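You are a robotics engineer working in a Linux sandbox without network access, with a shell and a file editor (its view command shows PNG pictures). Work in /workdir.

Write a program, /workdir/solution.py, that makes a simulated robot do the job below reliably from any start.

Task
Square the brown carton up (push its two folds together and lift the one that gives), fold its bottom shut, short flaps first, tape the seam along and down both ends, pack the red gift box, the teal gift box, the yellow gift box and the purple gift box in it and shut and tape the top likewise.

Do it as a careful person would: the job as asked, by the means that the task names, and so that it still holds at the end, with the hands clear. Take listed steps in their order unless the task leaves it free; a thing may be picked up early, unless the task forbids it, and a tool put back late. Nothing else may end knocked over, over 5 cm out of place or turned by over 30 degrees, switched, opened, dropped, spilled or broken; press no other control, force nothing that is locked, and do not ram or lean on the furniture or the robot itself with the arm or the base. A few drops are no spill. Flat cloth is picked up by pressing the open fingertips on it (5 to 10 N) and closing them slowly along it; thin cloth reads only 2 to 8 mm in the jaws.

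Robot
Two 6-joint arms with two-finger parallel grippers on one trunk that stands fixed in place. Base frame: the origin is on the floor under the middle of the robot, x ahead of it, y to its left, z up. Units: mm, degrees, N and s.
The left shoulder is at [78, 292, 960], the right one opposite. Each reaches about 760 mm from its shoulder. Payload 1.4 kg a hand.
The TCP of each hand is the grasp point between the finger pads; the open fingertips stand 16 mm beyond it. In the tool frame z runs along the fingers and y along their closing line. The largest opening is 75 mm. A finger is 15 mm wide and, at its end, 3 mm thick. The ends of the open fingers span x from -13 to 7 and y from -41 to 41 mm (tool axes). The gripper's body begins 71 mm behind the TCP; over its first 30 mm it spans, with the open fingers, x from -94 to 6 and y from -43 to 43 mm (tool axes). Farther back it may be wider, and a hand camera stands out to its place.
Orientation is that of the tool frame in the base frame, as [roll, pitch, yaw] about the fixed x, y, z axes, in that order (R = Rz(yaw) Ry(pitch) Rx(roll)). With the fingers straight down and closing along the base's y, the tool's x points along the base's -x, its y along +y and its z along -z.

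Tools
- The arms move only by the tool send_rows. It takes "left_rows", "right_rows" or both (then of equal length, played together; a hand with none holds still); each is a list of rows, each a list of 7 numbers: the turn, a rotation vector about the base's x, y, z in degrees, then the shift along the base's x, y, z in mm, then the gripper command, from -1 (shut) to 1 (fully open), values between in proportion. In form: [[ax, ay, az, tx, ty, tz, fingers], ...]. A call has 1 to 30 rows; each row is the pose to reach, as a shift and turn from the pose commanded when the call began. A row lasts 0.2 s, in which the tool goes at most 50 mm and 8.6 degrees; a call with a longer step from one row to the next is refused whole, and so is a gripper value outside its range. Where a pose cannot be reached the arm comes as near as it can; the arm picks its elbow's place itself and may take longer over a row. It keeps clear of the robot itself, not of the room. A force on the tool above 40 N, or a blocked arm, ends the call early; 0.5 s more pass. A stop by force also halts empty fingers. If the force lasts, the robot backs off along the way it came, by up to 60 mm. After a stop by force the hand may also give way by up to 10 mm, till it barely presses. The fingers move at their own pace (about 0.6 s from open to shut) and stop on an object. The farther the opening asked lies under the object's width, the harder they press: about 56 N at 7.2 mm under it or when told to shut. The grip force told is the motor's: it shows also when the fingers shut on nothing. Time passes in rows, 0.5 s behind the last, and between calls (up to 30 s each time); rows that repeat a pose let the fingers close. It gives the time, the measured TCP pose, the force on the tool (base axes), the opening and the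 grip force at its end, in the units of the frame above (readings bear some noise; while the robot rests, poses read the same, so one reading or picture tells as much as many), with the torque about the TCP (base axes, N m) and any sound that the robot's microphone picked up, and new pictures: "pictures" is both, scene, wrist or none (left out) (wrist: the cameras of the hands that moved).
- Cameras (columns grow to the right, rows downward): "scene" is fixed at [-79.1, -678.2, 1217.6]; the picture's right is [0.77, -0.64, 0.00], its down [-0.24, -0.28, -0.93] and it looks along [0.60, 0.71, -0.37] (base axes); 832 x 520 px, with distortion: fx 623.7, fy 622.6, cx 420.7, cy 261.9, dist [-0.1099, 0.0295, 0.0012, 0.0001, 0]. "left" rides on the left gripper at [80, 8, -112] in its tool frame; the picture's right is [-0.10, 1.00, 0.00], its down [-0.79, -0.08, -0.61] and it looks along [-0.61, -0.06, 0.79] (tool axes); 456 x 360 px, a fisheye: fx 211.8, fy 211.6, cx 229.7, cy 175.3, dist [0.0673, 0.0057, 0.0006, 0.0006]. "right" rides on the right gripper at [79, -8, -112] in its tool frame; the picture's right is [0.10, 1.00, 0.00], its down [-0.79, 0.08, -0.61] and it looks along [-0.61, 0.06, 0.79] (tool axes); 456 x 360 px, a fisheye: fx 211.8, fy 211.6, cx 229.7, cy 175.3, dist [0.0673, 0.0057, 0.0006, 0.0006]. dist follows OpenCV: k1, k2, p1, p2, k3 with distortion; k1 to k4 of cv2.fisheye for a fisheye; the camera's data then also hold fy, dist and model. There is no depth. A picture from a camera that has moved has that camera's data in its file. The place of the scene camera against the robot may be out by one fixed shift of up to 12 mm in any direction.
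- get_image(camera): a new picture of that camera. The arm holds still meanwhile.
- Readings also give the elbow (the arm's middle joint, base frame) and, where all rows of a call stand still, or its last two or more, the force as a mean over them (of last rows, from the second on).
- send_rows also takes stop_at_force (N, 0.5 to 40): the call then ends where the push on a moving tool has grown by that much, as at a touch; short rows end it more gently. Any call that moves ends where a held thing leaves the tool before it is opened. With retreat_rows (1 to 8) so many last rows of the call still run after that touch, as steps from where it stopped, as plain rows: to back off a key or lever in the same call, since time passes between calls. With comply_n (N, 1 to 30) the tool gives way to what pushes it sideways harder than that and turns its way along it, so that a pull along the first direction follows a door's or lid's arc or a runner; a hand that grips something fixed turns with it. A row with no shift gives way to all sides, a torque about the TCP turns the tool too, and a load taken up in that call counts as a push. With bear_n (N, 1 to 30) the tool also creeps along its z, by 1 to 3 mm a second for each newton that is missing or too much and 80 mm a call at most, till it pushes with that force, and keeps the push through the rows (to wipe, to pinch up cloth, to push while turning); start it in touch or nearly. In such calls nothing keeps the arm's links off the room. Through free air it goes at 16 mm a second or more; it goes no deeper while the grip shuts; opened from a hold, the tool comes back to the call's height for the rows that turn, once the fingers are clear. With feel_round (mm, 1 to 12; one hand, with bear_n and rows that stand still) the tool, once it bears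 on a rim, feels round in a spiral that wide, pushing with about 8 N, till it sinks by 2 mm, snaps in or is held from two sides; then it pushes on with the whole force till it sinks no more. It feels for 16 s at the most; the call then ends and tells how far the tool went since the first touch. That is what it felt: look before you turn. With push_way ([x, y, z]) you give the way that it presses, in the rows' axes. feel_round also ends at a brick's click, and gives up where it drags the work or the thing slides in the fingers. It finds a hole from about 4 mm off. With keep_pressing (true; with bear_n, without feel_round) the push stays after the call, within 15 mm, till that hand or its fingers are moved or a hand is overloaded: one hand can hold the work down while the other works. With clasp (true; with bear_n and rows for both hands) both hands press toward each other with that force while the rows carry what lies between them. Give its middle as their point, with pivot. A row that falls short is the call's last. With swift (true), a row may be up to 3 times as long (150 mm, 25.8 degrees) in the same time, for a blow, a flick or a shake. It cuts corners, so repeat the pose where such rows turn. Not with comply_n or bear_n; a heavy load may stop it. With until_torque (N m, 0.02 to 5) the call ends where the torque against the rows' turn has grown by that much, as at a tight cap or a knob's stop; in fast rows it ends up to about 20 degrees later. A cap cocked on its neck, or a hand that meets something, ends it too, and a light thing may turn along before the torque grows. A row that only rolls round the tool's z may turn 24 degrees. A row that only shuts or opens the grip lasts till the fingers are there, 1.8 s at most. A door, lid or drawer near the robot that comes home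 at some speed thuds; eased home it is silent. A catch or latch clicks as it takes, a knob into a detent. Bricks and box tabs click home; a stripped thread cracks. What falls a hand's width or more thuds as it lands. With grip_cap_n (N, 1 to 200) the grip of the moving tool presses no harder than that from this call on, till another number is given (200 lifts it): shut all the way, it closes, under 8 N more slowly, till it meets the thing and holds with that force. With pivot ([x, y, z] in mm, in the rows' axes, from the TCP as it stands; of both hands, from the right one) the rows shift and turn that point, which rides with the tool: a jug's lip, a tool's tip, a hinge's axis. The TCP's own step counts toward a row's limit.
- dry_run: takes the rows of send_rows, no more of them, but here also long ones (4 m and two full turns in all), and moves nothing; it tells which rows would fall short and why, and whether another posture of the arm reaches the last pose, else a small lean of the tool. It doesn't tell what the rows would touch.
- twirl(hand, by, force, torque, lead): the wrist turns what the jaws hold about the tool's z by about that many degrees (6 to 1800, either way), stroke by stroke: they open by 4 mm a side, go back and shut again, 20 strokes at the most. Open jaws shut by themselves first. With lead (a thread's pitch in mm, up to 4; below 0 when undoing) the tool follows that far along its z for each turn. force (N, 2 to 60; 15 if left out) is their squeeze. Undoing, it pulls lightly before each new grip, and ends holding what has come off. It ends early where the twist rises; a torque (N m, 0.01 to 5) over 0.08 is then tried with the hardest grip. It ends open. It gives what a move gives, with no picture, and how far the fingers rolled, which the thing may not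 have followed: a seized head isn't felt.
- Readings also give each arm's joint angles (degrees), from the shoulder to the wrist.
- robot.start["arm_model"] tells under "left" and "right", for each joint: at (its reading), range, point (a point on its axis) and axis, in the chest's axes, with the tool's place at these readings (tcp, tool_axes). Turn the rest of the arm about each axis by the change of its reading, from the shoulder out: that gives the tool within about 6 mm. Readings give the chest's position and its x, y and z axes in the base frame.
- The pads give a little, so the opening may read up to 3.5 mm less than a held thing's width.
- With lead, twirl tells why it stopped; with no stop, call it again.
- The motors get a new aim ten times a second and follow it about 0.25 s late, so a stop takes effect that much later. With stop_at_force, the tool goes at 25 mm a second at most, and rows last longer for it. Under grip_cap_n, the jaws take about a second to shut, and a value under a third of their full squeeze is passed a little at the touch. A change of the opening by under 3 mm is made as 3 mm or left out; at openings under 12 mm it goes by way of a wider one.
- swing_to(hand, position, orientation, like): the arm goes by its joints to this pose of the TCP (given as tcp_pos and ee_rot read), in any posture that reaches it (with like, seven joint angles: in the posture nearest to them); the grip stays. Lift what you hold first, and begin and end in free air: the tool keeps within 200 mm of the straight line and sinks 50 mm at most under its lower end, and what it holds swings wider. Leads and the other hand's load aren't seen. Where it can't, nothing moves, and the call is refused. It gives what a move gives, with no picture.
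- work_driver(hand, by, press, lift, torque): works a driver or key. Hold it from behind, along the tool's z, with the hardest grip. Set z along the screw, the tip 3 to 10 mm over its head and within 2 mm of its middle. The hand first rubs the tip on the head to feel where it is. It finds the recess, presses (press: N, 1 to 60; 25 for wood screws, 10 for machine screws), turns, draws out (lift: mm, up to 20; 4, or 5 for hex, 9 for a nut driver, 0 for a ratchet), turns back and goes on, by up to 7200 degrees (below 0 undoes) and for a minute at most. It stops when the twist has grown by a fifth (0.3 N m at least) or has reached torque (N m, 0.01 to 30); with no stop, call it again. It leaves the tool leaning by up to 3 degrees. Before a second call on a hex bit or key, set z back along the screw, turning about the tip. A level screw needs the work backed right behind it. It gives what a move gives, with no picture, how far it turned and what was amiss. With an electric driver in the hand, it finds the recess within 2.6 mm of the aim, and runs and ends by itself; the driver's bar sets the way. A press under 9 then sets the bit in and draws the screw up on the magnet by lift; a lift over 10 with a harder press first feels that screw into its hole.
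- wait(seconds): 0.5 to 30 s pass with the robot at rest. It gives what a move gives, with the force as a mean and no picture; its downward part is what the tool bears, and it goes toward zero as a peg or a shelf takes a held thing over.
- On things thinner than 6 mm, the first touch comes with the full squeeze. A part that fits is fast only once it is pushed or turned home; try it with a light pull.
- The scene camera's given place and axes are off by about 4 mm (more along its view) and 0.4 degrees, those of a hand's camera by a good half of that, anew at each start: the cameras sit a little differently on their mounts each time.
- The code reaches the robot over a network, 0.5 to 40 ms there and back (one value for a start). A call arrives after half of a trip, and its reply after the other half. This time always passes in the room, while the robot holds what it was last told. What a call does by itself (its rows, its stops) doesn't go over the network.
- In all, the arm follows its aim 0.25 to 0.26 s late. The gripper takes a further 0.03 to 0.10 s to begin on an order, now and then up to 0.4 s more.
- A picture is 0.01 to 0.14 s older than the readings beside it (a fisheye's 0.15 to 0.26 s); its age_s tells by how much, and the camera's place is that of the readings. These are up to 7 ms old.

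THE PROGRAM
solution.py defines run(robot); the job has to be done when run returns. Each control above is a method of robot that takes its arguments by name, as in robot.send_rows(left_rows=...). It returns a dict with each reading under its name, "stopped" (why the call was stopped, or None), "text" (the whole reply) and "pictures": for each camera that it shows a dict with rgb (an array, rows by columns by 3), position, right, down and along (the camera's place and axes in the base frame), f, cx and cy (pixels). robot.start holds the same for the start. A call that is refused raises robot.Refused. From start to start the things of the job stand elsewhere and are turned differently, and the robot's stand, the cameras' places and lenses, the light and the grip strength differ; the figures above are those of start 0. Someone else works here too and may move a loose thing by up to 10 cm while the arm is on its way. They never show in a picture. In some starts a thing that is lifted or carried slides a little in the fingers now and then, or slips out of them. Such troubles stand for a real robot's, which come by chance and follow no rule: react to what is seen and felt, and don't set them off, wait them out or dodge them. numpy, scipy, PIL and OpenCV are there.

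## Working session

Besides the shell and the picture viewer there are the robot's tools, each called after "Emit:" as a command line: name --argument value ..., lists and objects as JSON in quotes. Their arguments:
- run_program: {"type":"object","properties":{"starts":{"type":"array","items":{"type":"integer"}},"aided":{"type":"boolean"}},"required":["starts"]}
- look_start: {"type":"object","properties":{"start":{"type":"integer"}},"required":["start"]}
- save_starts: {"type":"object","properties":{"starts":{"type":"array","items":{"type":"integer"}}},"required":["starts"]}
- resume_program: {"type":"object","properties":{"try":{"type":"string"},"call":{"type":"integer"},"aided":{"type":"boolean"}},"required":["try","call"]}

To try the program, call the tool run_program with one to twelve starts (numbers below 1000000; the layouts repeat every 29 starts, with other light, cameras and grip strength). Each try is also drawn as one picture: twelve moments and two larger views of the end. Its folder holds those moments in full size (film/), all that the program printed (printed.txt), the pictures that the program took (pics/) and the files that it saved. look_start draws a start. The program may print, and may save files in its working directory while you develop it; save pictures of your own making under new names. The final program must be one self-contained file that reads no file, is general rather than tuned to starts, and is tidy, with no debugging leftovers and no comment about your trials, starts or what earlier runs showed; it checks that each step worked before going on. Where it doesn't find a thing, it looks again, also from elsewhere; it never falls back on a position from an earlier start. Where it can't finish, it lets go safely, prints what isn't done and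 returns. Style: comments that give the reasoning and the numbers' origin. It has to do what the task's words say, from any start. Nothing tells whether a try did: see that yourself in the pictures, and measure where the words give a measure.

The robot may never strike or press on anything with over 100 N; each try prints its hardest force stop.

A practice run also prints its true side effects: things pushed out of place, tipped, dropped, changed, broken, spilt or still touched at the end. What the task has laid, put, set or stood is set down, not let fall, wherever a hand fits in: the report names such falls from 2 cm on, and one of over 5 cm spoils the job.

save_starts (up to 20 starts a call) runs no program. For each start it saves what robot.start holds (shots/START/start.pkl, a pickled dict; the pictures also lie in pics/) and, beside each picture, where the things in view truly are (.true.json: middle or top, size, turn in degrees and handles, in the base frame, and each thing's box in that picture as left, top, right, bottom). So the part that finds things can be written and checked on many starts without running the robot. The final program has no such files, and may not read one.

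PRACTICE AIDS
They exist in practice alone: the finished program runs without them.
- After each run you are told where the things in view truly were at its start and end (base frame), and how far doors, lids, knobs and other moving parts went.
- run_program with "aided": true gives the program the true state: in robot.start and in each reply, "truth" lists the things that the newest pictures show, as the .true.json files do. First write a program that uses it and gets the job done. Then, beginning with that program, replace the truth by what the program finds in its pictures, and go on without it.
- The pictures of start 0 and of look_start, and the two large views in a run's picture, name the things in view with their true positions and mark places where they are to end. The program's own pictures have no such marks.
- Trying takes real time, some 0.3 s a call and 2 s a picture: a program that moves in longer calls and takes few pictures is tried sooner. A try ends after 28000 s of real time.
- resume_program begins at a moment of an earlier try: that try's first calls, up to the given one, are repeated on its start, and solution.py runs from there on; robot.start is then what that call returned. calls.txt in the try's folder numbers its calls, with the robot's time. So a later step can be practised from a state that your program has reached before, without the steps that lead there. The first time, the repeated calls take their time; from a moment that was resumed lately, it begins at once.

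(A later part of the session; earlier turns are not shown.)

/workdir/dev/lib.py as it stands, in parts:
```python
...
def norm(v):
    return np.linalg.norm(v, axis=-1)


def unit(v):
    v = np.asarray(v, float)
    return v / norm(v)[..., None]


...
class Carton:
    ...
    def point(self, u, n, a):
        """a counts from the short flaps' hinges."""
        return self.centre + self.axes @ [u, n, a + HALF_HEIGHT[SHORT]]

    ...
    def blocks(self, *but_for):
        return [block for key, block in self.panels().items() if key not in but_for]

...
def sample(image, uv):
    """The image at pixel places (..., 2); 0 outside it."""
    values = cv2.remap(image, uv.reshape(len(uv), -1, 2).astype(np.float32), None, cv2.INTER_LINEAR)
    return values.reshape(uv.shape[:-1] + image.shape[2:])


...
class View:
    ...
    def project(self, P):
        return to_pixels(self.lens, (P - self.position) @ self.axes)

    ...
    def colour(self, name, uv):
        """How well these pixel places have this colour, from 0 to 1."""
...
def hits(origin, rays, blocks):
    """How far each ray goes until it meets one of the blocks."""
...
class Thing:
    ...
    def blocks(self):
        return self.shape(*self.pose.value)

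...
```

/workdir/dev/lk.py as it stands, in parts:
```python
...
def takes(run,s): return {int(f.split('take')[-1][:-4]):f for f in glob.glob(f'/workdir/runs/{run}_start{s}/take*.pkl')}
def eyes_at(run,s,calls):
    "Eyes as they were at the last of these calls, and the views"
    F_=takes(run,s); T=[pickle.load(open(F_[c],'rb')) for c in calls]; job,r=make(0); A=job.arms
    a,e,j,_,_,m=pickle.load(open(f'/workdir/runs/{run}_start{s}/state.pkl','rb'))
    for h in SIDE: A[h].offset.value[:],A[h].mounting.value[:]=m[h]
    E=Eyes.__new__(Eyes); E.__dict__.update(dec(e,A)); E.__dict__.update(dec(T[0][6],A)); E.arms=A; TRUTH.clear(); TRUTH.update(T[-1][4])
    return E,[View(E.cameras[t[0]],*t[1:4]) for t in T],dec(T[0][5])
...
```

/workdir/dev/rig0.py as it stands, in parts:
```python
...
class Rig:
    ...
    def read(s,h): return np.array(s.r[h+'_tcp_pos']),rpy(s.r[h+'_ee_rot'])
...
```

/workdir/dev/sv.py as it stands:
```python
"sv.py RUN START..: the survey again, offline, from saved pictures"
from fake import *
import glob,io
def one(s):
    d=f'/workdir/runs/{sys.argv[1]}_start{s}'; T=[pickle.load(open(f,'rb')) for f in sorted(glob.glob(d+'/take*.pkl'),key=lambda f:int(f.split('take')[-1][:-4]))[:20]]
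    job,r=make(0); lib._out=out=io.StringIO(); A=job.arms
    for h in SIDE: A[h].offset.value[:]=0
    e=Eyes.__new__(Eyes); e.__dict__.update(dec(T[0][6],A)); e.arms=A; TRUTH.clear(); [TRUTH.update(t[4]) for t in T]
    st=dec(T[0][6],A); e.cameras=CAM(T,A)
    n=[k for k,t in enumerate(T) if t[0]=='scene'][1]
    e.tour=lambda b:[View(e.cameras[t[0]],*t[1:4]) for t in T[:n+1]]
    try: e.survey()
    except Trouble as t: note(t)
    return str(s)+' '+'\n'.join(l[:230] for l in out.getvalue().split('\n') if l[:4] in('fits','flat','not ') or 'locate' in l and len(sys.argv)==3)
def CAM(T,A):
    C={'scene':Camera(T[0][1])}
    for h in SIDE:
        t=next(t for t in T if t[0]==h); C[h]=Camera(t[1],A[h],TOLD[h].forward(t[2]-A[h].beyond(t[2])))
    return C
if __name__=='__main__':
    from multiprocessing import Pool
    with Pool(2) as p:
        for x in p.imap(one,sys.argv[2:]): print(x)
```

Emit:
resume_program --try "104_start314" --call 318 --aided true

```text
start 314: the program ran to its end; ended at 1320 s after 428 calls; force stops 0; side effects: gift red was dropped, not set down; gift yellow was dropped, not set down; red gift box was let fall 18 cm into its place; yellow gift box was let fall 8 cm into its place; picture: runs/105_start314/film.png
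truly, at the start (base frame, mm): brown carton middle [464.0, -165.0, 742.0], turned -86.0 degrees; red gift box middle [455.0, 30.0, 786.0], turned 19.0 degrees; brown carton inside top [419.0, -168.0, 818.0], turned -86.0 degrees; teal gift box middle [551.0, 57.0, 786.0], turned 12.0 degrees; yellow gift box middle [427.0, 126.0, 786.0], turned 14.0 degrees; purple gift box middle [523.0, 153.0, 786.0], turned 21.0 degrees; brown carton left bottom flap middle [377.0, -135.0, 748.0], turned to 0.0 degrees (shut 90.0, open 0.0); gift board middle [489.0, 92.0, 744.0], turned 16.0 degrees; brown carton front bottom flap middle [375.0, -171.0, 742.0], turned to 0.0 degrees (shut 90.0, open 0.0); brown carton left wall middle [461.0, -130.0, 748.0], turned to 2.0 degrees (shut 90.0, open 0.0); brown carton back bottom flap middle [384.0, -320.0, 751.0], turned to 0.0 degrees (shut 90.0, open 0.0); brown carton right bottom flap middle [390.0, -355.0, 744.0], turned to -0.0 degrees (shut 90.0, open 0.0); brown carton left top flap middle [546.0, -125.0, 748.0], turned to 0.0 degrees (shut 90.0, open 0.0); brown carton back wall middle [473.0, -315.0, 751.0], turned to 178.0 degrees (shut 90.0, open 0.0); brown carton front top flap middle [552.0, -159.0, 742.0], turned to 0.0 degrees (shut 90.0, open 0.0); brown carton right wall middle [475.0, -350.0, 744.0], turned to 2.0 degrees (shut 90.0, open 0.0)
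truly, at the end (base frame, mm): brown carton middle [552.0, -156.0, 792.0], turned -54.0 degrees; yellow gift box middle [415.0, 125.0, 786.0], turned 13.0 degrees; brown carton left top flap middle [447.0, -142.0, 839.0], turned to 90.0 degrees (shut 90.0, open 0.0); brown carton left wall middle [425.0, -111.0, 792.0], turned to 89.4 degrees (shut 90.0, open 0.0); brown carton back top flap middle [459.0, -225.0, 843.0], turned to 90.2 degrees (shut 90.0, open 0.0); brown carton back wall middle [428.0, -247.0, 792.0], turned to 90.6 degrees (shut 90.0, open 0.0); brown carton front top flap middle [521.0, -179.0, 843.0], turned to 90.3 degrees (shut 90.0, open 0.0); brown carton back bottom flap middle [459.0, -225.0, 742.0], turned to 90.0 degrees (shut 90.0, open 0.0); brown carton right top flap middle [533.0, -262.0, 838.0], turned to 91.0 degrees (shut 90.0, open 0.0); gift board middle [489.0, 92.0, 744.0], turned 16.0 degrees; brown carton right wall middle [556.0, -293.0, 792.0], turned to 89.4 degrees (shut 90.0, open 0.0)
truly, parts that move: brown carton left bottom flap turns from 90 (shut) to 0 (open) degrees: 0 at the start, 0 to 154.3 on the way, 89.7 at the end; brown carton front bottom flap turns from 90 (shut) to 0 (open) degrees: 0 at the start, -0.7 to 90.3 on the way, 90.2 at the end; brown carton left wall turns from 90 (shut) to 0 (open) degrees: 2 at the start, 2 to 135 on the way, 89.4 at the end; brown carton back bottom flap turns from 90 (shut) to 0 (open) degrees: 0 at the start, -12 to 90.3 on the way, 90 at the end; brown carton right bottom flap turns from 90 (shut) to 0 (open) degrees: -0 at the start, -2 to 145.9 on the way, 89.7 at the end; brown carton left top flap turns from 90 (shut) to 0 (open) degrees: 0 at the start, 0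 to 101.3 on the way, 90 at the end; brown carton back wall turns from 90 (shut) to 0 (open) degrees: 178 at the start, 45 to 178 on the way, 90.6 at the end; brown carton front top flap turns from 90 (shut) to 0 (open) degrees: 0 at the start, -5.4 to 90.3 on the way, 90.3 at the end
Trouble: a thing has slipped out of the fingers
Trouble: a thing has slipped out of the fingers
Trouble: not where it was: purple
Trouble: not dropped?
```

```bash
cd /workdir; grep -n -E "DROP|TROUBLE|FOUND|KEPT|^==|inside|PROBE|^close|^pack|^transfer|^ +\(.*[rtyp]\(" runs/105_start314/say.txt | cut -c1-190 | head -90
```

```text
1:== stand it on its bottom
36:PROBE
40:inside red 98.4 {'red': np.float32(0.0), 'teal': np.float32(0.0), 'yellow': np.float32(6.8), 'purple': np.float32(0.0)}
45:=== KEPT stand it on its bottom at call 342
46:== pack the red gift box
47:pack red 2.0 0.0 16.7 18.0 2.2 4.4
48:transfer 3.0 left [370. -16. 740.] 24.0
51:close red [ 1.4 -0.9  0.1  0.   0. ] 95 40 42
54:close red [-1.8  1.1 -0.3  0.   0. ] 100 42 42
77:=== KEPT pack the red gift box at call 360
78:== pack the red gift box
79:pack red 1.9 0.0 0.2 0.0 8.1 10.5
82:close red [-1.3  0.5  0.7  0.   0. ] 100 42 42
85:close red [-0.8 -0.8  0.3  0.   0. ] 100 42 42
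95:      (488,-201,792)y-54 BBF=90 FBF=90 LBF=90 RW=89 r(-62,17,156)0/18 t90
96:DROP red right row 2 [go pack attempt] (462,-142,992) tilt 19
101:TROUBLE a thing has slipped out of the fingers
102:      (488,-201,792)y-54 BBF=90 FBF=90 LBF=90 RBF=90 RW=89 r(-64,10,-54)-1/0 t90
110:inside red 98.3 {'red': np.float32(9.8), 'teal': np.float32(0.0), 'yellow': np.float32(6.9), 'purple': np.float32(0.0)}
122:=== KEPT pack the red gift box at call 391
123:== pack the teal gift box
124:pack teal 3.3 0.0 44.5 48.0 -5.8 18.5
125:transfer 5.0 left [370. -16. 740.] 36.0
128:close teal [ 1.2 -0.7 -0.5  0.   0. ] 100 42 42
132:close teal [-2.4  0.7  0.   0.   0. ] 100 42 42
155:=== KEPT pack the teal gift box at call 411
156:== pack the teal gift box
157:pack teal 3.3 0.0 0.0 0.0 7.5 12.2
160:close teal [ 2.3 -2.6  1.   0.   0. ] 98 41 42
163:close teal [ 0.9 -1.9 -0.6  0.   0. ] 98 41 42
173:      (488,-201,792)y-54 BBF=90 FBF=90 LBF=90 RW=89 r(-64,10,-54)-1/0 t(-8,18,157)1/18 t90
176:      (488,-201,792)y-54 BBF=90 FBF=90 LBF=90 RW=89 r(-64,10,-54)-1/0 t(-7,32,8)1/14 t90
181:      (488,-201,792)y-54 BBF=90 FBF=90 LBF=90 RW=89 r(-64,10,-54)-2/0 t(-5,44,-57)1/0 t90
182:inside teal 100.0 {'red': np.float32(1.1), 'teal': np.float32(88.0), 'yellow': np.float32(0.0), 'purple': np.float32(0.0)}
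192:PROBE red teal
196:inside red 98.2 {'red': np.float32(9.8), 'teal': np.float32(9.3), 'yellow': np.float32(7.1), 'purple': np.float32(0.0)}
197:      (488,-201,792)y-54 BBF=90 FBF=90 RBF=90 RW=89 r(-64,10,-54)-2/0 t(-5,44,-57)1/0 t90
201:=== KEPT pack the teal gift box at call 442
202:== pack the yellow gift box
203:pack yellow 2.4 0.0 58.9 36.0 -9.0 10.3
204:transfer 1.0 left [342.  82. 740.] 0.0
207:close yellow [ 0.5 -0.6 -0.8  0.   0. ] 93 39 42
210:close yellow [0.  0.4 0.1 0.  0. ] 95 40 42
216:DROP yellow left row 1 [travel travel set_down] (402,107,906) tilt 0
221:TROUBLE a thing has slipped out of the fingers
222:      (488,-201,792)y-54 BBF=90 RW=89 t(-5,44,-57)1/0 t90
230:inside yellow 98.4 {'red': np.float32(9.7), 'teal': np.float32(8.8), 'yellow': np.float32(8.7), 'purple': np.float32(0.0)}
240:=== KEPT pack the yellow gift box at call 468
241:== pack the purple gift box
242:pack purple 4.5 0.0 156.0 48.0 -9.1 -1.1
243:transfer 4.0 left [342.  68. 740.] 24.0
246:close purple [-0.1  1.5 -0.2  0.   0. ] 100 42 42
249:close purple [ 6.9 -7.8 -1.8  0.   0. ] 12 5 42
250:TROUBLE not where it was: purple
259:inside purple 98.1 {'red': np.float32(9.7), 'teal': np.float32(9.2), 'yellow': np.float32(6.6), 'purple': np.float32(0.0)}
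306:FOUND purple [521.2  85.4  20.5 748.    0. ] 65 151
309:=== KEPT pack the purple gift box at call 522
310:== pack the purple gift box
311:pack purple 4.5 0.0 57.5 48.0 -8.8 23.8
312:transfer 3.8 left [356.  26. 740.] 24.0
315:close purple [-0.5  0.2 -0.   0.   0. ] 100 42 42
318:close purple [ 0.2 -0.6 -0.1  0.   0. ] 100 42 42
325:DROP purple left row 4 [go set_down pack] (359,24,841) tilt 24
330:TROUBLE not dropped?
351:=== KEPT pack the purple gift box at call 552
352:== pack the purple gift box
353:pack purple 4.5 0.0 59.0 48.0 -9.1 24.0
354:transfer 3.8 left [356.  26. 740.] 24.0
357:close purple [1.  0.2 0.4 0.  0. ] 100 42 42
360:close purple [-1.1  0.6 -0.1  0.   0. ] 100 42 42
380:=== KEPT pack the purple gift box at call 570
381:== pack the purple gift box
382:pack purple 4.5 0.0 0.0 0.0 6.0 11.2
385:close purple [ 2.  -2.7  0.3  0.   0. ] 100 42 42
388:close purple [-0.4 -1.1  0.1  0.   0. ] 100 42 42
398:      (488,-201,792)y-54 BBF=90 FBF=90 RBF=90 RW=89 p(-3,-24,148)-0/18 r(-64,10,-54)-2/0 t(-5,44,-57)1/0 t90
401:      (488,-201,792)y-54 BBF=90 RBF=90 RW=89 p(-2,-36,0)-0/0 r(-64,10,-54)-2/0 t(-5,44,-57)1/0 t90
406:      (488,-201,792)y-54 BBF=90 FBF=90 LBF=90 RBF=90 RW=89 p(-2,-36,-57)-0/0 r(-69,10,-54)-5/0 t(-5,44,-57)1/0 t90
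407:inside purple 33.3 {'red': np.float32(0.0), 'teal': np.float32(0.0), 'yellow': np.float32(0.0), 'purple': np.float32(32.7)}
415:PROBE red teal yellow purple
419:inside red 98.3 {'red': np.float32(10.2), 'teal': np.float32(9.3), 'yellow': np.float32(3.9), 'purple': np.float32(9.4)}
420:      (488,-201,792)y-54 BBF=90 FBF=90 RBF=90 RW=89 p(-2,-36,-57)-0/0 r(-69,11,-54)-5/0 t(-5,44,-57)1/0 t90
424:=== KEPT pack the purple gift box at call 601
425:== fold the top's short flaps
433:      (488,-200,792)y-53 BBF=90 LBF=90 LTF=22 RTF=32 RW=89 p(-3,-35,-57)-0/0 r(-71,11,-54)-5/0 t90
436:      (488,-200,792)y-53 BBF=90 LBF=90 LTF=37 RTF=58 RW=89 p(-3,-35,-57)-0/0 r(-71,11,-54)-5/0 t90
440:      (488,-200,792)y-53 BBF=90 LBF=90 LTF=56 RTF=78 RW=89 p(-3,-35,-58)-0/0 r(-71,11,-54)-5/0 t90
444:      (488,-200,792)y-53 BBF=90 LBF=90 LTF=74 RTF=100 RW=89 p(-3,-35,-58)-0/0 r(-71,11,-54)-5/0 t90
447:      (488,-200,792)y-53 BBF=90 LBF=90 LTF=99 RTF=125 RW=89 p(-3,-35,-58)-0/0 r(-71,11,-54)-5/0 t90
450:      (488,-200,792)y-53 BBF=90 LBF=90 LTF=101 RTF=150 RW=89 p(-3,-35,-58)-0/0 r(-71,11,-54)-5/0 t90
```

```bash
cd /workdir; sed -n '37,43p;416,420p' runs/105_start314/say.txt | cut -c1-100; ls runs/105_start314/take*.pkl | tr '\n' ' ' | sed 's#runs/105_start314/##g' | cut -c1-900; cat dev/pic.py; sed -n 1,25p dev/t41.py
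```

```text
choose right 0.0 12.3 [[0.17 0.95 0.26] [0.05 0.25 -0.97]]
travel {'left': (403, 27), 'right': (789, 18)}
338 654s l(-578,116,146) e(2,-1,1) F(0,0,-1) o75 r(-3,0,246) e(-3,0,1) F(1,0,0) o75  
inside red 98.4 {'red': np.float32(0.0), 'teal': np.float32(0.0), 'yellow': np.float32(6.8), 'purple
      (488,-201,792)y-54 BBF=90 FBF=90 RBF=90 RW=89 t90
travel {'left': (397, 32), 'right': (760, 21)}
341 658s l(-490,64,151) e(-1,1,0) F(0,0,0) o75 r(-214,-136,151) e(1,1,0) F(0,0,0) o75  
choose right 0.0 12.3 [[0.17 0.95 0.26] [0.05 0.25 -0.97]]
travel {'left': (402, 26), 'right': (791, 18)}
597 1025s l(-580,117,145) e(0,0,-1) F(0,0,1) o75 r(-3,-1,247) e(-3,-1,2) F(0,0,0) o75  
inside red 98.3 {'red': np.float32(10.2), 'teal': np.float32(9.3), 'yellow': np.float32(3.9), 'purpl
      (488,-201,792)y-54 BBF=90 FBF=90 RBF=90 RW=89 p(-2,-36,-57)-0/0 r(-69,11,-54)-5/0 t(-5,44,-57)
take320.pkl take335.pkl take336.pkl take337.pkl take339.pkl take344.pkl take347.pkl take357.pkl take358.pkl take359.pkl take362.pkl take365.pkl take370.pkl take386.pkl take388.pkl take389.pkl take390.pkl take393.pkl take397.pkl take408.pkl take409.pkl take410.pkl take413.pkl take416.pkl take421.pkl take433.pkl take435.pkl take436.pkl take437.pkl take439.pkl take444.pkl take447.pkl take463.pkl take465.pkl take466.pkl take467.pkl take470.pkl take473.pkl take482.pkl take484.pkl take485.pkl take486.pkl take488.pkl take489.pkl take490.pkl take492.pkl take494.pkl take496.pkl take498.pkl take500.pkl take502.pkl take504.pkl take506.pkl take508.pkl take510.pkl take512.pkl take514.pkl take517.pkl take519.pkl take521.pkl take524.pkl take527.pkl take549.pkl take550.pkl take551.pkl take554.pkl take557.pkl take567.pkl take568.pkl take569.pkl take572.pkl take575.pkl take580.pkl take592.pkl take594.pkl 
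"pic.py run start [height] call... : the pictures of these calls side by side -> dev/z.png"
import sys,glob,cv2,numpy as np
d=f'/workdir/runs/{sys.argv[1]}_start{sys.argv[2]}/'
calls=[int(l.split()[0]) for l in open(d+'calls.txt') if 'get_image' in l]
fs=sorted(glob.glob(d+'pics/*.png'),key=lambda p:int(p.split('/')[-1].split('_')[0]))[3:]
M=dict(zip(calls[::-1],fs[::-1])); A=[int(a) for a in sys.argv[3:] if a[0]!='h']; H=int(next((a[1:] for a in sys.argv[3:] if a[0]=='h'),400))
ims=[]
for c in A:
    c=min(M,key=lambda k:abs(k-c)); im=cv2.imread(M[c]); im=cv2.resize(im,(im.shape[1]*H//im.shape[0],H)); cv2.putText(im,str(c),(5,20),0,.7,(0,255,255),2); ims.append(im)
rows=[[]]
for im in ims:
    if sum(i.shape[1] for i in rows[-1])+im.shape[1]>1700: rows.append([])
    rows[-1].append(im)
rows=[np.hstack(r) for r in rows]; W=max(r.shape[1] for r in rows)
cv2.imwrite('/workdir/dev/z.png',np.vstack([np.pad(r,((0,0),(0,W-r.shape[1]),(0,0))) for r in rows]))
from fake import *
def one(L):
  out=[]
  for sealed in (False,True):
    job,r=make(L); job.box=job.eyes.survey(); job.berth=job.box=Carton.standing(*job.work_spot(sealed),90,sealed).but(flaps=(90,90,48,48))
    if sealed:
        for g in GIFTS: del job.eyes.places[g]
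    job.travel(**PARK)
    while job.take_gun() is False: pass
    st=job.carried['right'][1].foot; old=job.arms.play; A=job.arms
    def play(tr,**k):
        if 'right' in tr:
            t=tr['right']; q=t[:,:6]+A['right'].offset.value; p,R=A['right'].forward(q); c=p+R@A.held['right'].centre; G=R@WORKING_GRIP[1].T; lev=angle(G[...,2],Z)<50
            room=clearance(A.body('right',q),job.around()+job.box.blocks())
            out.append(f"n{len(t)} dy{c[:,1].min()-st[1]:4.0f} x{c[:,0].min():.0f} h{c[lev,2].max()-769:4.0f} r{room[2:-2].min():3.0f} |")
        old(tr,**k)
    A.play=play
    job.travel(pace=26,right=job.gun(ON_WALL+40,-20,-3))
    A.play=old; job.box=job.box.but(flaps=(90,)*4); job.travel(pace=26,right=job.gun(ON_WALL,80,0)); A.play=play
    w=on_gun(job.carried['right'][1],WORKING_GRIP); job.travel(pace=26,right=w._replace(at=w.at+75*Z))
  return f'{L:2d} '+' '.join(out)
from multiprocessing import Pool
with Pool(2) as p:
    for s in p.imap(one,range(29)): print(s,flush=True)
```

```bash
cd /workdir; python3 dev/pic.py 105 314 h400 339 439 598; cat dev/st >/dev/null 2>&1; grep -l "take.*pkl" dev/t*.py | tail -3; sed -n 1,14p dev/t39.py
```

```text
from lk import *
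import time,re
ims=[]
for s,extra,o in ((228,[274],15),(206,[],22),(224,[],22),(227,[],22)):
  tk=takes('099',s); c0=[c for c in sorted(tk) if pickle.load(open(tk[c],'rb'))[0]=='right'][-1]
  E,V,box=eyes_at('099',s,[c0]); T=pickle.load(open(tk[c0],'rb')); A=E.arms; lib._out=sys.stdout
  d=f'/workdir/runs/099_start{s}/'; calls=[int(l.split()[0]) for l in open(d+'calls.txt') if 'get_image' in l]
  fs=sorted(glob.glob(d+'pics/*.png'),key=lambda p:int(p.split('/')[-1].split('_')[0]))[3:]; M=dict(zip(calls[::-1],fs[::-1]))
  L=open(d+'say.txt').read().split('\n'); C=[]
  for i,l in enumerate(L):
    if l.startswith('TROUBLE'):
        c=max(int(x.split()[0]) for x in L[:i] if re.match(r'\d+ \d+s',x)); c=min(k for k in M if k>c and 'right' in M[k])
        if any('o22' in x or 'o15' in x for x in L[i-3:i]): C.append(c)
  for c in C[:3 if s!=228 else 1]+extra:
```

View /workdir/dev/z.png

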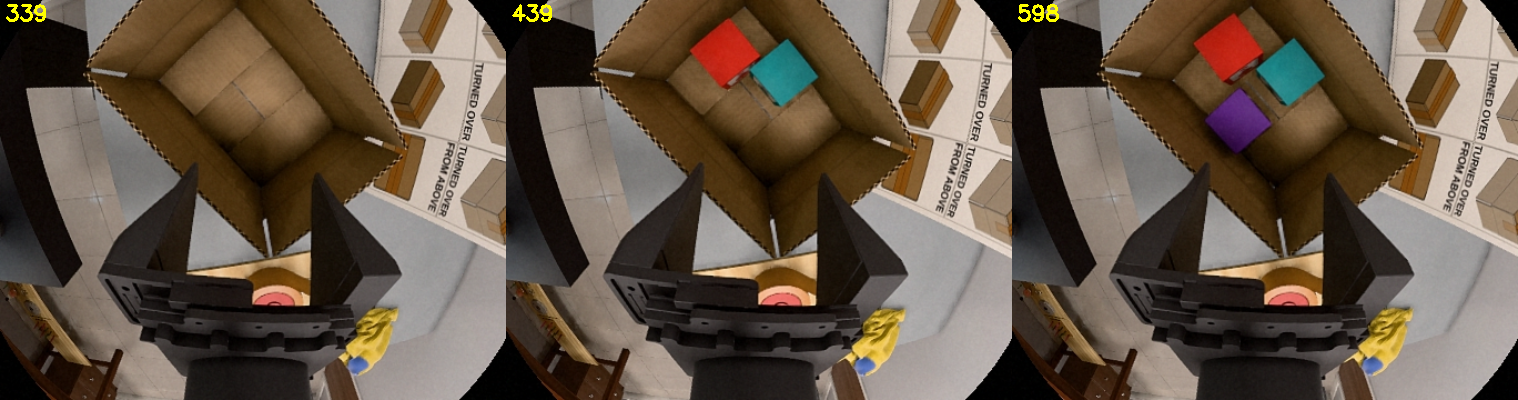

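```bash
cd /workdir/dev; cat lk.py; ls ../runs/103_start305/take*.pkl | wc -l; ls ../runs/101_start270/take*.pkl | wc -l; ls -d ../runs/099* ../runs/100* ../runs/101* | xargs -I{} sh -c 'ls {}/take*.pkl 2>/dev/null | wc -l' | tr '\n' ' '; df -h /workdir | tail -1
```

```text
"lk.py: helpers to replay looks offline"
from fake import *
import glob,io
from sv import CAM
def takes(run,s): return {int(f.split('take')[-1][:-4]):f for f in glob.glob(f'/workdir/runs/{run}_start{s}/take*.pkl')}
def eyes_at(run,s,calls):
    "Eyes as they were at the last of these calls, and the views"
    F_=takes(run,s); T=[pickle.load(open(F_[c],'rb')) for c in calls]; job,r=make(0); A=job.arms
    a,e,j,_,_,m=pickle.load(open(f'/workdir/runs/{run}_start{s}/state.pkl','rb'))
    for h in SIDE: A[h].offset.value[:],A[h].mounting.value[:]=m[h]
    E=Eyes.__new__(Eyes); E.__dict__.update(dec(e,A)); E.__dict__.update(dec(T[0][6],A)); E.arms=A; TRUTH.clear(); TRUTH.update(T[-1][4])
    return E,[View(E.cameras[t[0]],*t[1:4]) for t in T],dec(T[0][5])
def show(V,things,k=3,size=110,name='/workdir/dev/z.png',cols=4,others=()):
    ims=[]
    for t in things:
      for v in V:
        b=t.blocks(); c=v.project(np.mean([x.centre for x in b],0)[None])[0]; im=np.clip(v.image*165*(.6+.4*v.usable[...,None]),0,255).astype(np.uint8)
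        M=np.array([[k,0,(size/2-c[0])*k],[0,k,(size/2-c[1])*k]]); im=cv2.warpAffine(im,M,(size*k,size*k),flags=cv2.INTER_CUBIC)
        e=find_edges(v,t,b,others,3); i,l,_,_=outline(v,b,others); P=lambda u:tuple((u@M[:,:2].T+M[:,2]).round().astype(int))
        if len(i):
            for u in v.project(placed(b,i,l)): cv2.circle(im,P(u),1,(255,0,255),-1)
            for u in e.found: cv2.circle(im,P(u),1,(0,255,0),-1)
        ims.append(im)
    while len(ims)%cols: ims.append(ims[0]*0)
    cv2.imwrite(name,np.vstack([np.hstack(ims[j:j+cols]) for j in range(0,len(ims),cols)])[...,::-1])
    return ims
def true_place(name):
    T=TRUTH['red tape gun' if name=='gun' else name+' gift box']; p=np.array(T['centre'],float)+(name=='gun')*yawed(T['yaw'])@[36.5,7.5,0]; return Place(np.array([*p[:2],ON_BOARD]),T['yaw'])
198
140
196 100 153 148 148 208 183 160 164 65 153 172 189 179 180 157 157 157 190 152 152 179 157 179 157 162 184 157 140 192 157 181 157 157 162 152 /dev/vda        252G   27G   55G  33% /
```

```bash
cd /workdir/dev; cat > t46.py <<'EOF'
from lk import *
import re
def one(d):
  run,s=d.split('/')[-1].split('_start'); L=open(d+'/say.txt').read().split('\n'); tk=takes(run,s); out=[]
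  for i,l in enumerate(L):
    if l.startswith(('inside teal','inside purple')):
        c=max(int(x.split()[0]) for x in L[:i] if re.match(r'\d+ \d+s',x)); c=min(k for k in tk if k>c)
        E,(v,),box=eyes_at(run,s,[c])
        def at(spots):
            uv,rays=v.project(spots),spots-v.position
            cl=(sample(v.usable,uv)*(hits(v.position,unit(rays),box.blocks())>norm(rays)))>.9
            return cl,[sample(a,uv) for a in (v.hue,v.chroma,v.brightness)],v.colour('yellow',uv),uv
        if 'teal' in l:
            cl,(h,c_,b),y,uv=at(np.array([box.point(u,n,-15) for u,n in product(range(-105,106,6),range(-69,70,6))])); k=cl&(y>.3)
            out.append(f'wall {100*(cl*y).mean():4.1f} '+(f'h{np.percentile(h[k],5):.0f} c{np.percentile(c_[k],95):.2f} b{np.percentile(b[k],95):.2f} g{np.percentile(sample(v.image[...,1].copy(),uv)[k],95):.2f}' if k.sum()>2 else ' '*22))
        else:
            cl,(h,c_,b),y,uv=at(np.array([box.point(-75+u,-38+n,-15) for u,n in product(range(-16,17,4),repeat=2)]))
            if cl.sum()>8: out.append(f'gift {y[cl].mean():.2f} h{np.median(h[cl]):.0f} c{np.median(c_[cl]):.2f} b{np.median(b[cl]):.2f} g{np.median(sample(v.image[...,1].copy(),uv)[cl]):.2f}')
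  return f'{s} '+' | '.join(out)
from multiprocessing import Pool
with Pool(2) as p:
    for s in p.imap(one,sorted(glob.glob('/workdir/runs/099_*')+glob.glob('/workdir/runs/10[01]_*')+glob.glob('/workdir/runs/103_start30[013467]'))): print(s,flush=True)
EOF
python3 t46.py 2>&1 | tail -44
```

```text
206 wall  5.4 h-75 c1.42 b0.25 g0.28 | gift 1.00 h-82 c1.90 b0.39 g0.48
207 
214 wall  1.9 h-74 c1.22 b0.25 g0.27 | gift 1.00 h-83 c2.21 b0.37 g0.47
215 wall  1.3                        | gift 1.00 h-83 c2.23 b0.34 g0.43
218 wall  5.9 h-76 c1.44 b0.33 g0.36 | gift 1.00 h-83 c2.40 b0.42 g0.53
224 wall  6.5 h-75 c1.44 b0.29 g0.32 | gift 0.99 h-83 c2.35 b0.39 g0.48
225 wall  6.2 h-74 c1.43 b0.29 g0.32 | gift 1.00 h-83 c2.38 b0.39 g0.50
226 wall  6.5 h-76 c1.47 b0.29 g0.32
227 wall  7.7 h-75 c1.54 b0.33 g0.36 | gift 0.72 h-78 c1.56 b0.33 g0.40
228 
229 wall  0.5 h-73 c1.11 b0.23 g0.26 | gift 0.92 h-82 c2.10 b0.33 g0.41
231 wall  4.1 h-76 c1.33 b0.28 g0.31 | gift 0.93 h-83 c2.15 b0.39 g0.50
178 wall  3.1 h-75 c1.57 b0.30 g0.33
206 wall  5.7 h-75 c1.43 b0.26 g0.29 | gift 1.00 h-83 c2.11 b0.47 g0.59
207 wall 12.9 h-76 c1.55 b0.37 g0.40 | gift 1.00 h-84 c2.51 b0.46 g0.60
224 wall  6.3 h-75 c1.44 b0.28 g0.31 | gift 0.98 h-83 c2.34 b0.38 g0.49
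227 wall  3.9 h-74 c1.48 b0.28 g0.30 | gift 1.00 h-83 c2.35 b0.40 g0.50
228 wall  3.6 h-74 c1.29 b0.26 g0.29 | gift 1.00 h-83 c2.26 b0.36 g0.46
232 wall  1.6 h-73 c1.34 b0.25 g0.27
233 wall  5.6 h-75 c1.38 b0.27 g0.29 | gift 1.00 h-83 c2.29 b0.37 g0.46
238 wall  3.0 h-75 c1.35 b0.23 g0.26
249 wall  5.0 h-74 c1.54 b0.28 g0.31
250 wall  0.8 h-72 c1.08 b0.23 g0.26 | gift 1.00 h-83 c2.30 b0.39 g0.50
259 wall  4.2 h-75 c1.29 b0.27 g0.29 | gift 1.00 h-83 c2.25 b0.35 g0.45
263 wall  1.0 h-73 c1.22 b0.23 g0.26 | gift 1.00 h-82 c2.13 b0.43 g0.54
266 wall  3.4 h-74 c1.33 b0.27 g0.30 | gift 1.00 h-83 c2.24 b0.36 g0.46
268 wall  3.2 h-74 c1.31 b0.28 g0.31 | gift 1.00 h-83 c2.22 b0.36 g0.46
269 wall  3.9 h-75 c1.34 b0.26 g0.29 | gift 1.00 h-83 c2.22 b0.37 g0.46
270 wall  2.9 h-74 c1.26 b0.25 g0.27 | gift 1.00 h-80 c1.64 b0.40 g0.49
271 wall  2.7 h-73 c1.29 b0.26 g0.29 | gift 1.00 h-83 c2.28 b0.36 g0.46
274 wall  5.5 h-75 c1.51 b0.31 g0.34 | gift 1.00 h-83 c2.27 b0.41 g0.51
275 wall  3.0 h-74 c1.27 b0.25 g0.28 | gift 1.00 h-83 c2.23 b0.35 g0.45
277 wall  2.7 h-76 c1.27 b0.24 g0.27 | gift 1.00 h-83 c2.20 b0.37 g0.46
279 wall  6.1 h-76 c1.53 b0.30 g0.33 | gift 1.00 h-83 c2.20 b0.34 g0.43
280 wall  5.5 h-75 c1.42 b0.28 g0.31 | gift 1.00 h-83 c2.30 b0.39 g0.50
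284 wall  3.9 h-75 c1.43 b0.25 g0.28
300 wall  5.3 h-75 c1.39 b0.28 g0.31 | gift 1.00 h-83 c2.31 b0.39 g0.49
301 wall  3.1 h-75 c1.46 b0.25 g0.28 | gift 1.00 h-83 c2.21 b0.36 g0.46
303 wall  5.3 h-75 c1.54 b0.30 g0.33 | gift 1.00 h-82 c2.21 b0.37 g0.47
304 wall  3.1 h-74 c1.24 b0.24 g0.26 | gift 1.00 h-83 c2.26 b0.36 g0.47
306 wall  2.2 h-73 c1.36 b0.25 g0.28 | gift 0.93 h-83 c2.25 b0.38 g0.48
307 wall  8.3 h-76 c1.53 b0.31 g0.34 | gift 1.00 h-83 c2.31 b0.44 g0.56
```

```bash
cd /workdir; ls; ls dev | head -100; wc -l src/*; sed -n 1,80p src/d_vision.py
```

```text
__pycache__
dev
pics
runs
shots
solution.py
src
start0
__pycache__
all.py
all.txt
base.py
build.py
cal_13.pkl
cal_20.pkl
calfit.py
calfit2.py
col.py
crop.py
e1.py
e2.py
e3.py
e_tmp.py
ed.py
em.py
em2.py
em3.py
em4.py
end.py
exp.py
exp_main.py
exp_plate.py
exp_self.py
exp_whole.py
f.sh
fake.py
final_v1.py
g.sh
gs.py
gs2.py
gs3.py
gs4.py
gunkin.py
harness.py
hs.py
hs0.txt
job.py
kin.py
l.sh
lay.py
layouts.pkl
layouts.py
lib.py
lk.py
m0.png
m1.png
m2.png
map.py
mem.py
mem2.py
mont.py
obs_065_start18.pkl
obs_065_start20.pkl
obs_066_start4.pkl
ov.py
overlay.py
pic.py
pk.py
plan.py
probe.pkl
prof.py
rig0.py
rig1.py
s.sh
snap
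snap.py
some.py
some2.py
src_v1
src_v10
src_v2
src_v3
src_v4
src_v5
src_v6
src_v7
src_v8
src_v9
st
states
sv.py
t.sh
t1.py
t10.py
t11.py
t12.py
t13.py
t14.py
t15.py
t16.py
t17.py
t18.py
t19.py
t2.py
t20.py
t21.py
t22.py
t23.py
   362 src/a_geometry.py
   300 src/b_motion.py
   140 src/c_things.py
   305 src/d_vision.py
   328 src/e_eyes.py
  1095 src/f_steps.py
  2530 total
# ---------------------------------------------------------------- pictures

# Colours, with the grey table as white: ranges of the hue (degrees in the plane of log R/G and
# log B/G), of the distance from grey in that plane, and of the brightness over the table's.
COLOURS = {"brown": ((-72, -42), (0.26, 1.5), (0.1, 3)), "tape": ((-72, -48), (0.75, 2.5), (0.1, 3)),
           "red": ((-32, 8), (0.4, 9), (0.1, 3)), "teal": ((155, 205), (0.5, 9), (0.1, 3)),
           "yellow": ((-92, -72), (0.95, 9), (0.2, 3)), "purple": ((32, 80), (0.5, 9), (0.1, 3)),
           "hub": ((-56, 8), (0.4, 9), (0.03, 3)),  # red even in the shade, against the roll of tape
           "white": ((-200, 300), (-1, 0.14), (1.13, 3)), "grey": ((-200, 300), (-1, 0.11), (0.55, 1.2))}


def within(value, low, high, soft):
    return np.clip(np.minimum(value - low, high - value) / soft + 0.5, 0, 1)


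def sample(image, uv):
    """The image at pixel places (..., 2); 0 outside it."""
    values = cv2.remap(image, uv.reshape(len(uv), -1, 2).astype(np.float32), None, cv2.INTER_LINEAR)
    return values.reshape(uv.shape[:-1] + image.shape[2:])


def to_pixels(lens, P):
    """Pixel places of points in the camera's frame."""
    k, r = lens["dist"], np.hypot(P[..., 0], P[..., 1]) + 1e-9
    if lens["model"] == "fisheye":
        t = np.minimum(np.arctan2(r, P[..., 2]), 1.7)
        t2 = t * t
        xy = P[..., :2] * (t * (1 + t2 * (k[0] + t2 * (k[1] + t2 * (k[2] + t2 * k[3])))) / r)[..., None]
    else:
        depth = np.maximum(P[..., 2], r / 1.5)  # the polynomial holds only inside the picture
        x, y, r2 = P[..., 0] / depth, P[..., 1] / depth, (r / depth) ** 2
        grow = 1 + r2 * (k[0] + r2 * (k[1] + r2 * k[4])) + 2 * (k[2] * y + k[3] * x)
        xy = np.stack([x * grow + k[3] * r2, y * grow + k[2] * r2], -1)
    return xy * [lens["f"], lens["fy"]] + [lens["cx"], lens["cy"]]


def coarse_rays(lens):
    """The ray of every fourth pixel."""
    rows, columns = lens["rgb"].shape[:2]
    uv = np.stack(np.meshgrid(np.arange(1.5, columns, 4), np.arange(1.5, rows, 4)), -1)
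    w = np.zeros_like(uv)
    for _ in range(12):  # w: the ray's direction round the axis, times its angle from it
        t = norm(w)[..., None]
        rays = np.concatenate([w * np.sinc(t / np.pi), np.cos(t)], -1)
        w += 0.7 * (uv - to_pixels(lens, rays)) / lens["f"]
    return rays


def told_pose(picture):
    axes = np.array([picture["right"], picture["down"], picture["along"]]).T
    return np.array(picture["position"], float), Rotation.from_matrix(axes).as_matrix()


TABLE_SPOTS = np.array([(x, y, TABLE) for x in range(450, 800, 12) for y in range(-600, 380, 12)])


class Camera:
    """A camera that is fixed, or rides on an arm. `error` is its turn and shift on its mount."""

    def __init__(self, picture, arm=None, tool=(ZERO, np.eye(3))):
        position, axes = told_pose(picture)
        self.position, self.axes = (position - tool[0]) @ tool[1], tool[1].T @ axes
        self.arm, self.rays, self.table = arm, coarse_rays(picture), None
        self.error = Guess(np.zeros(6), np.repeat([0.25, 2] if arm else [0.4, 6], 3))

    def guesses(self):
        return [self.error] + ([self.arm.mounting, self.arm.offset] if self.arm else [])


class View:
    """A picture, and where its camera truly was.

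    `joints` are the arm's angles without their offsets, and `balls` the robot's body. `stray` is
    the turn and shift of the hand that the arm's model leaves unexplained."""

    def __init__(self, camera, picture, joints, balls):
        self.camera, self.lens, self.joints, self.colours = camera, picture, joints, {}
        self.stray = Guess(np.zeros(6), np.repeat([0.2, 1.5] if camera.arm else [0, 0], 3))
        self.aim()
        self.mask(balls)
```

```bash
cd /workdir; cat dev/t46.py; cat dev/lk.py; grep -n "in_carton\|look_inside" src/*
```

```text
from lk import *
import re
def one(d):
  run,s=d.split('/')[-1].split('_start'); L=open(d+'/say.txt').read().split('\n'); tk=takes(run,s); out=[]
  for i,l in enumerate(L):
    if l.startswith(('inside teal','inside purple')):
        c=max(int(x.split()[0]) for x in L[:i] if re.match(r'\d+ \d+s',x)); c=min(k for k in tk if k>c)
        E,(v,),box=eyes_at(run,s,[c])
        def at(spots):
            uv,rays=v.project(spots),spots-v.position
            cl=(sample(v.usable,uv)*(hits(v.position,unit(rays),box.blocks())>norm(rays)))>.9
            return cl,[sample(a,uv) for a in (v.hue,v.chroma,v.brightness)],v.colour('yellow',uv),uv
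        if 'teal' in l:
            cl,(h,c_,b),y,uv=at(np.array([box.point(u,n,-15) for u,n in product(range(-105,106,6),range(-69,70,6))])); k=cl&(y>.3)
            out.append(f'wall {100*(cl*y).mean():4.1f} '+(f'h{np.percentile(h[k],5):.0f} c{np.percentile(c_[k],95):.2f} b{np.percentile(b[k],95):.2f} g{np.percentile(sample(v.image[...,1].copy(),uv)[k],95):.2f}' if k.sum()>2 else ' '*22))
        else:
            cl,(h,c_,b),y,uv=at(np.array([box.point(-75+u,-38+n,-15) for u,n in product(range(-16,17,4),repeat=2)]))
            if cl.sum()>8: out.append(f'gift {y[cl].mean():.2f} h{np.median(h[cl]):.0f} c{np.median(c_[cl]):.2f} b{np.median(b[cl]):.2f} g{np.median(sample(v.image[...,1].copy(),uv)[cl]):.2f}')
  return f'{s} '+' | '.join(out)
from multiprocessing import Pool
with Pool(2) as p:
    for s in p.imap(one,sorted(glob.glob('/workdir/runs/099_*')+glob.glob('/workdir/runs/10[01]_*')+glob.glob('/workdir/runs/103_start30[013467]'))): print(s,flush=True)
"lk.py: helpers to replay looks offline"
from fake import *
import glob,io
from sv import CAM
def takes(run,s): return {int(f.split('take')[-1][:-4]):f for f in glob.glob(f'/workdir/runs/{run}_start{s}/take*.pkl')}
def eyes_at(run,s,calls):
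    "Eyes as they were at the last of these calls, and the views"
    F_=takes(run,s); T=[pickle.load(open(F_[c],'rb')) for c in calls]; job,r=make(0); A=job.arms
    a,e,j,_,_,m=pickle.load(open(f'/workdir/runs/{run}_start{s}/state.pkl','rb'))
    for h in SIDE: A[h].offset.value[:],A[h].mounting.value[:]=m[h]
    E=Eyes.__new__(Eyes); E.__dict__.update(dec(e,A)); E.__dict__.update(dec(T[0][6],A)); E.arms=A; TRUTH.clear(); TRUTH.update(T[-1][4])
    return E,[View(E.cameras[t[0]],*t[1:4]) for t in T],dec(T[0][5])
def show(V,things,k=3,size=110,name='/workdir/dev/z.png',cols=4,others=()):
    ims=[]
    for t in things:
      for v in V:
        b=t.blocks(); c=v.project(np.mean([x.centre for x in b],0)[None])[0]; im=np.clip(v.image*165*(.6+.4*v.usable[...,None]),0,255).astype(np.uint8)
        M=np.array([[k,0,(size/2-c[0])*k],[0,k,(size/2-c[1])*k]]); im=cv2.warpAffine(im,M,(size*k,size*k),flags=cv2.INTER_CUBIC)
        e=find_edges(v,t,b,others,3); i,l,_,_=outline(v,b,others); P=lambda u:tuple((u@M[:,:2].T+M[:,2]).round().astype(int))
        if len(i):
            for u in v.project(placed(b,i,l)): cv2.circle(im,P(u),1,(255,0,255),-1)
            for u in e.found: cv2.circle(im,P(u),1,(0,255,0),-1)
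        ims.append(im)
    while len(ims)%cols: ims.append(ims[0]*0)
    cv2.imwrite(name,np.vstack([np.hstack(ims[j:j+cols]) for j in range(0,len(ims),cols)])[...,::-1])
    return ims
def true_place(name):
    T=TRUTH['red tape gun' if name=='gun' else name+' gift box']; p=np.array(T['centre'],float)+(name=='gun')*yawed(T['yaw'])@[36.5,7.5,0]; return Place(np.array([*p[:2],ON_BOARD]),T['yaw'])
src/e_eyes.py:312:    def in_carton(self, name, spots, box):
src/f_steps.py:211:            self.look_inside(name)
src/f_steps.py:958:    def look_inside(self, name):
src/f_steps.py:966:        if eyes.in_carton(name, spots, box)[1] > 0.015:
src/f_steps.py:1072:        clear, coloured = self.eyes.in_carton(name, top, self.box)
```

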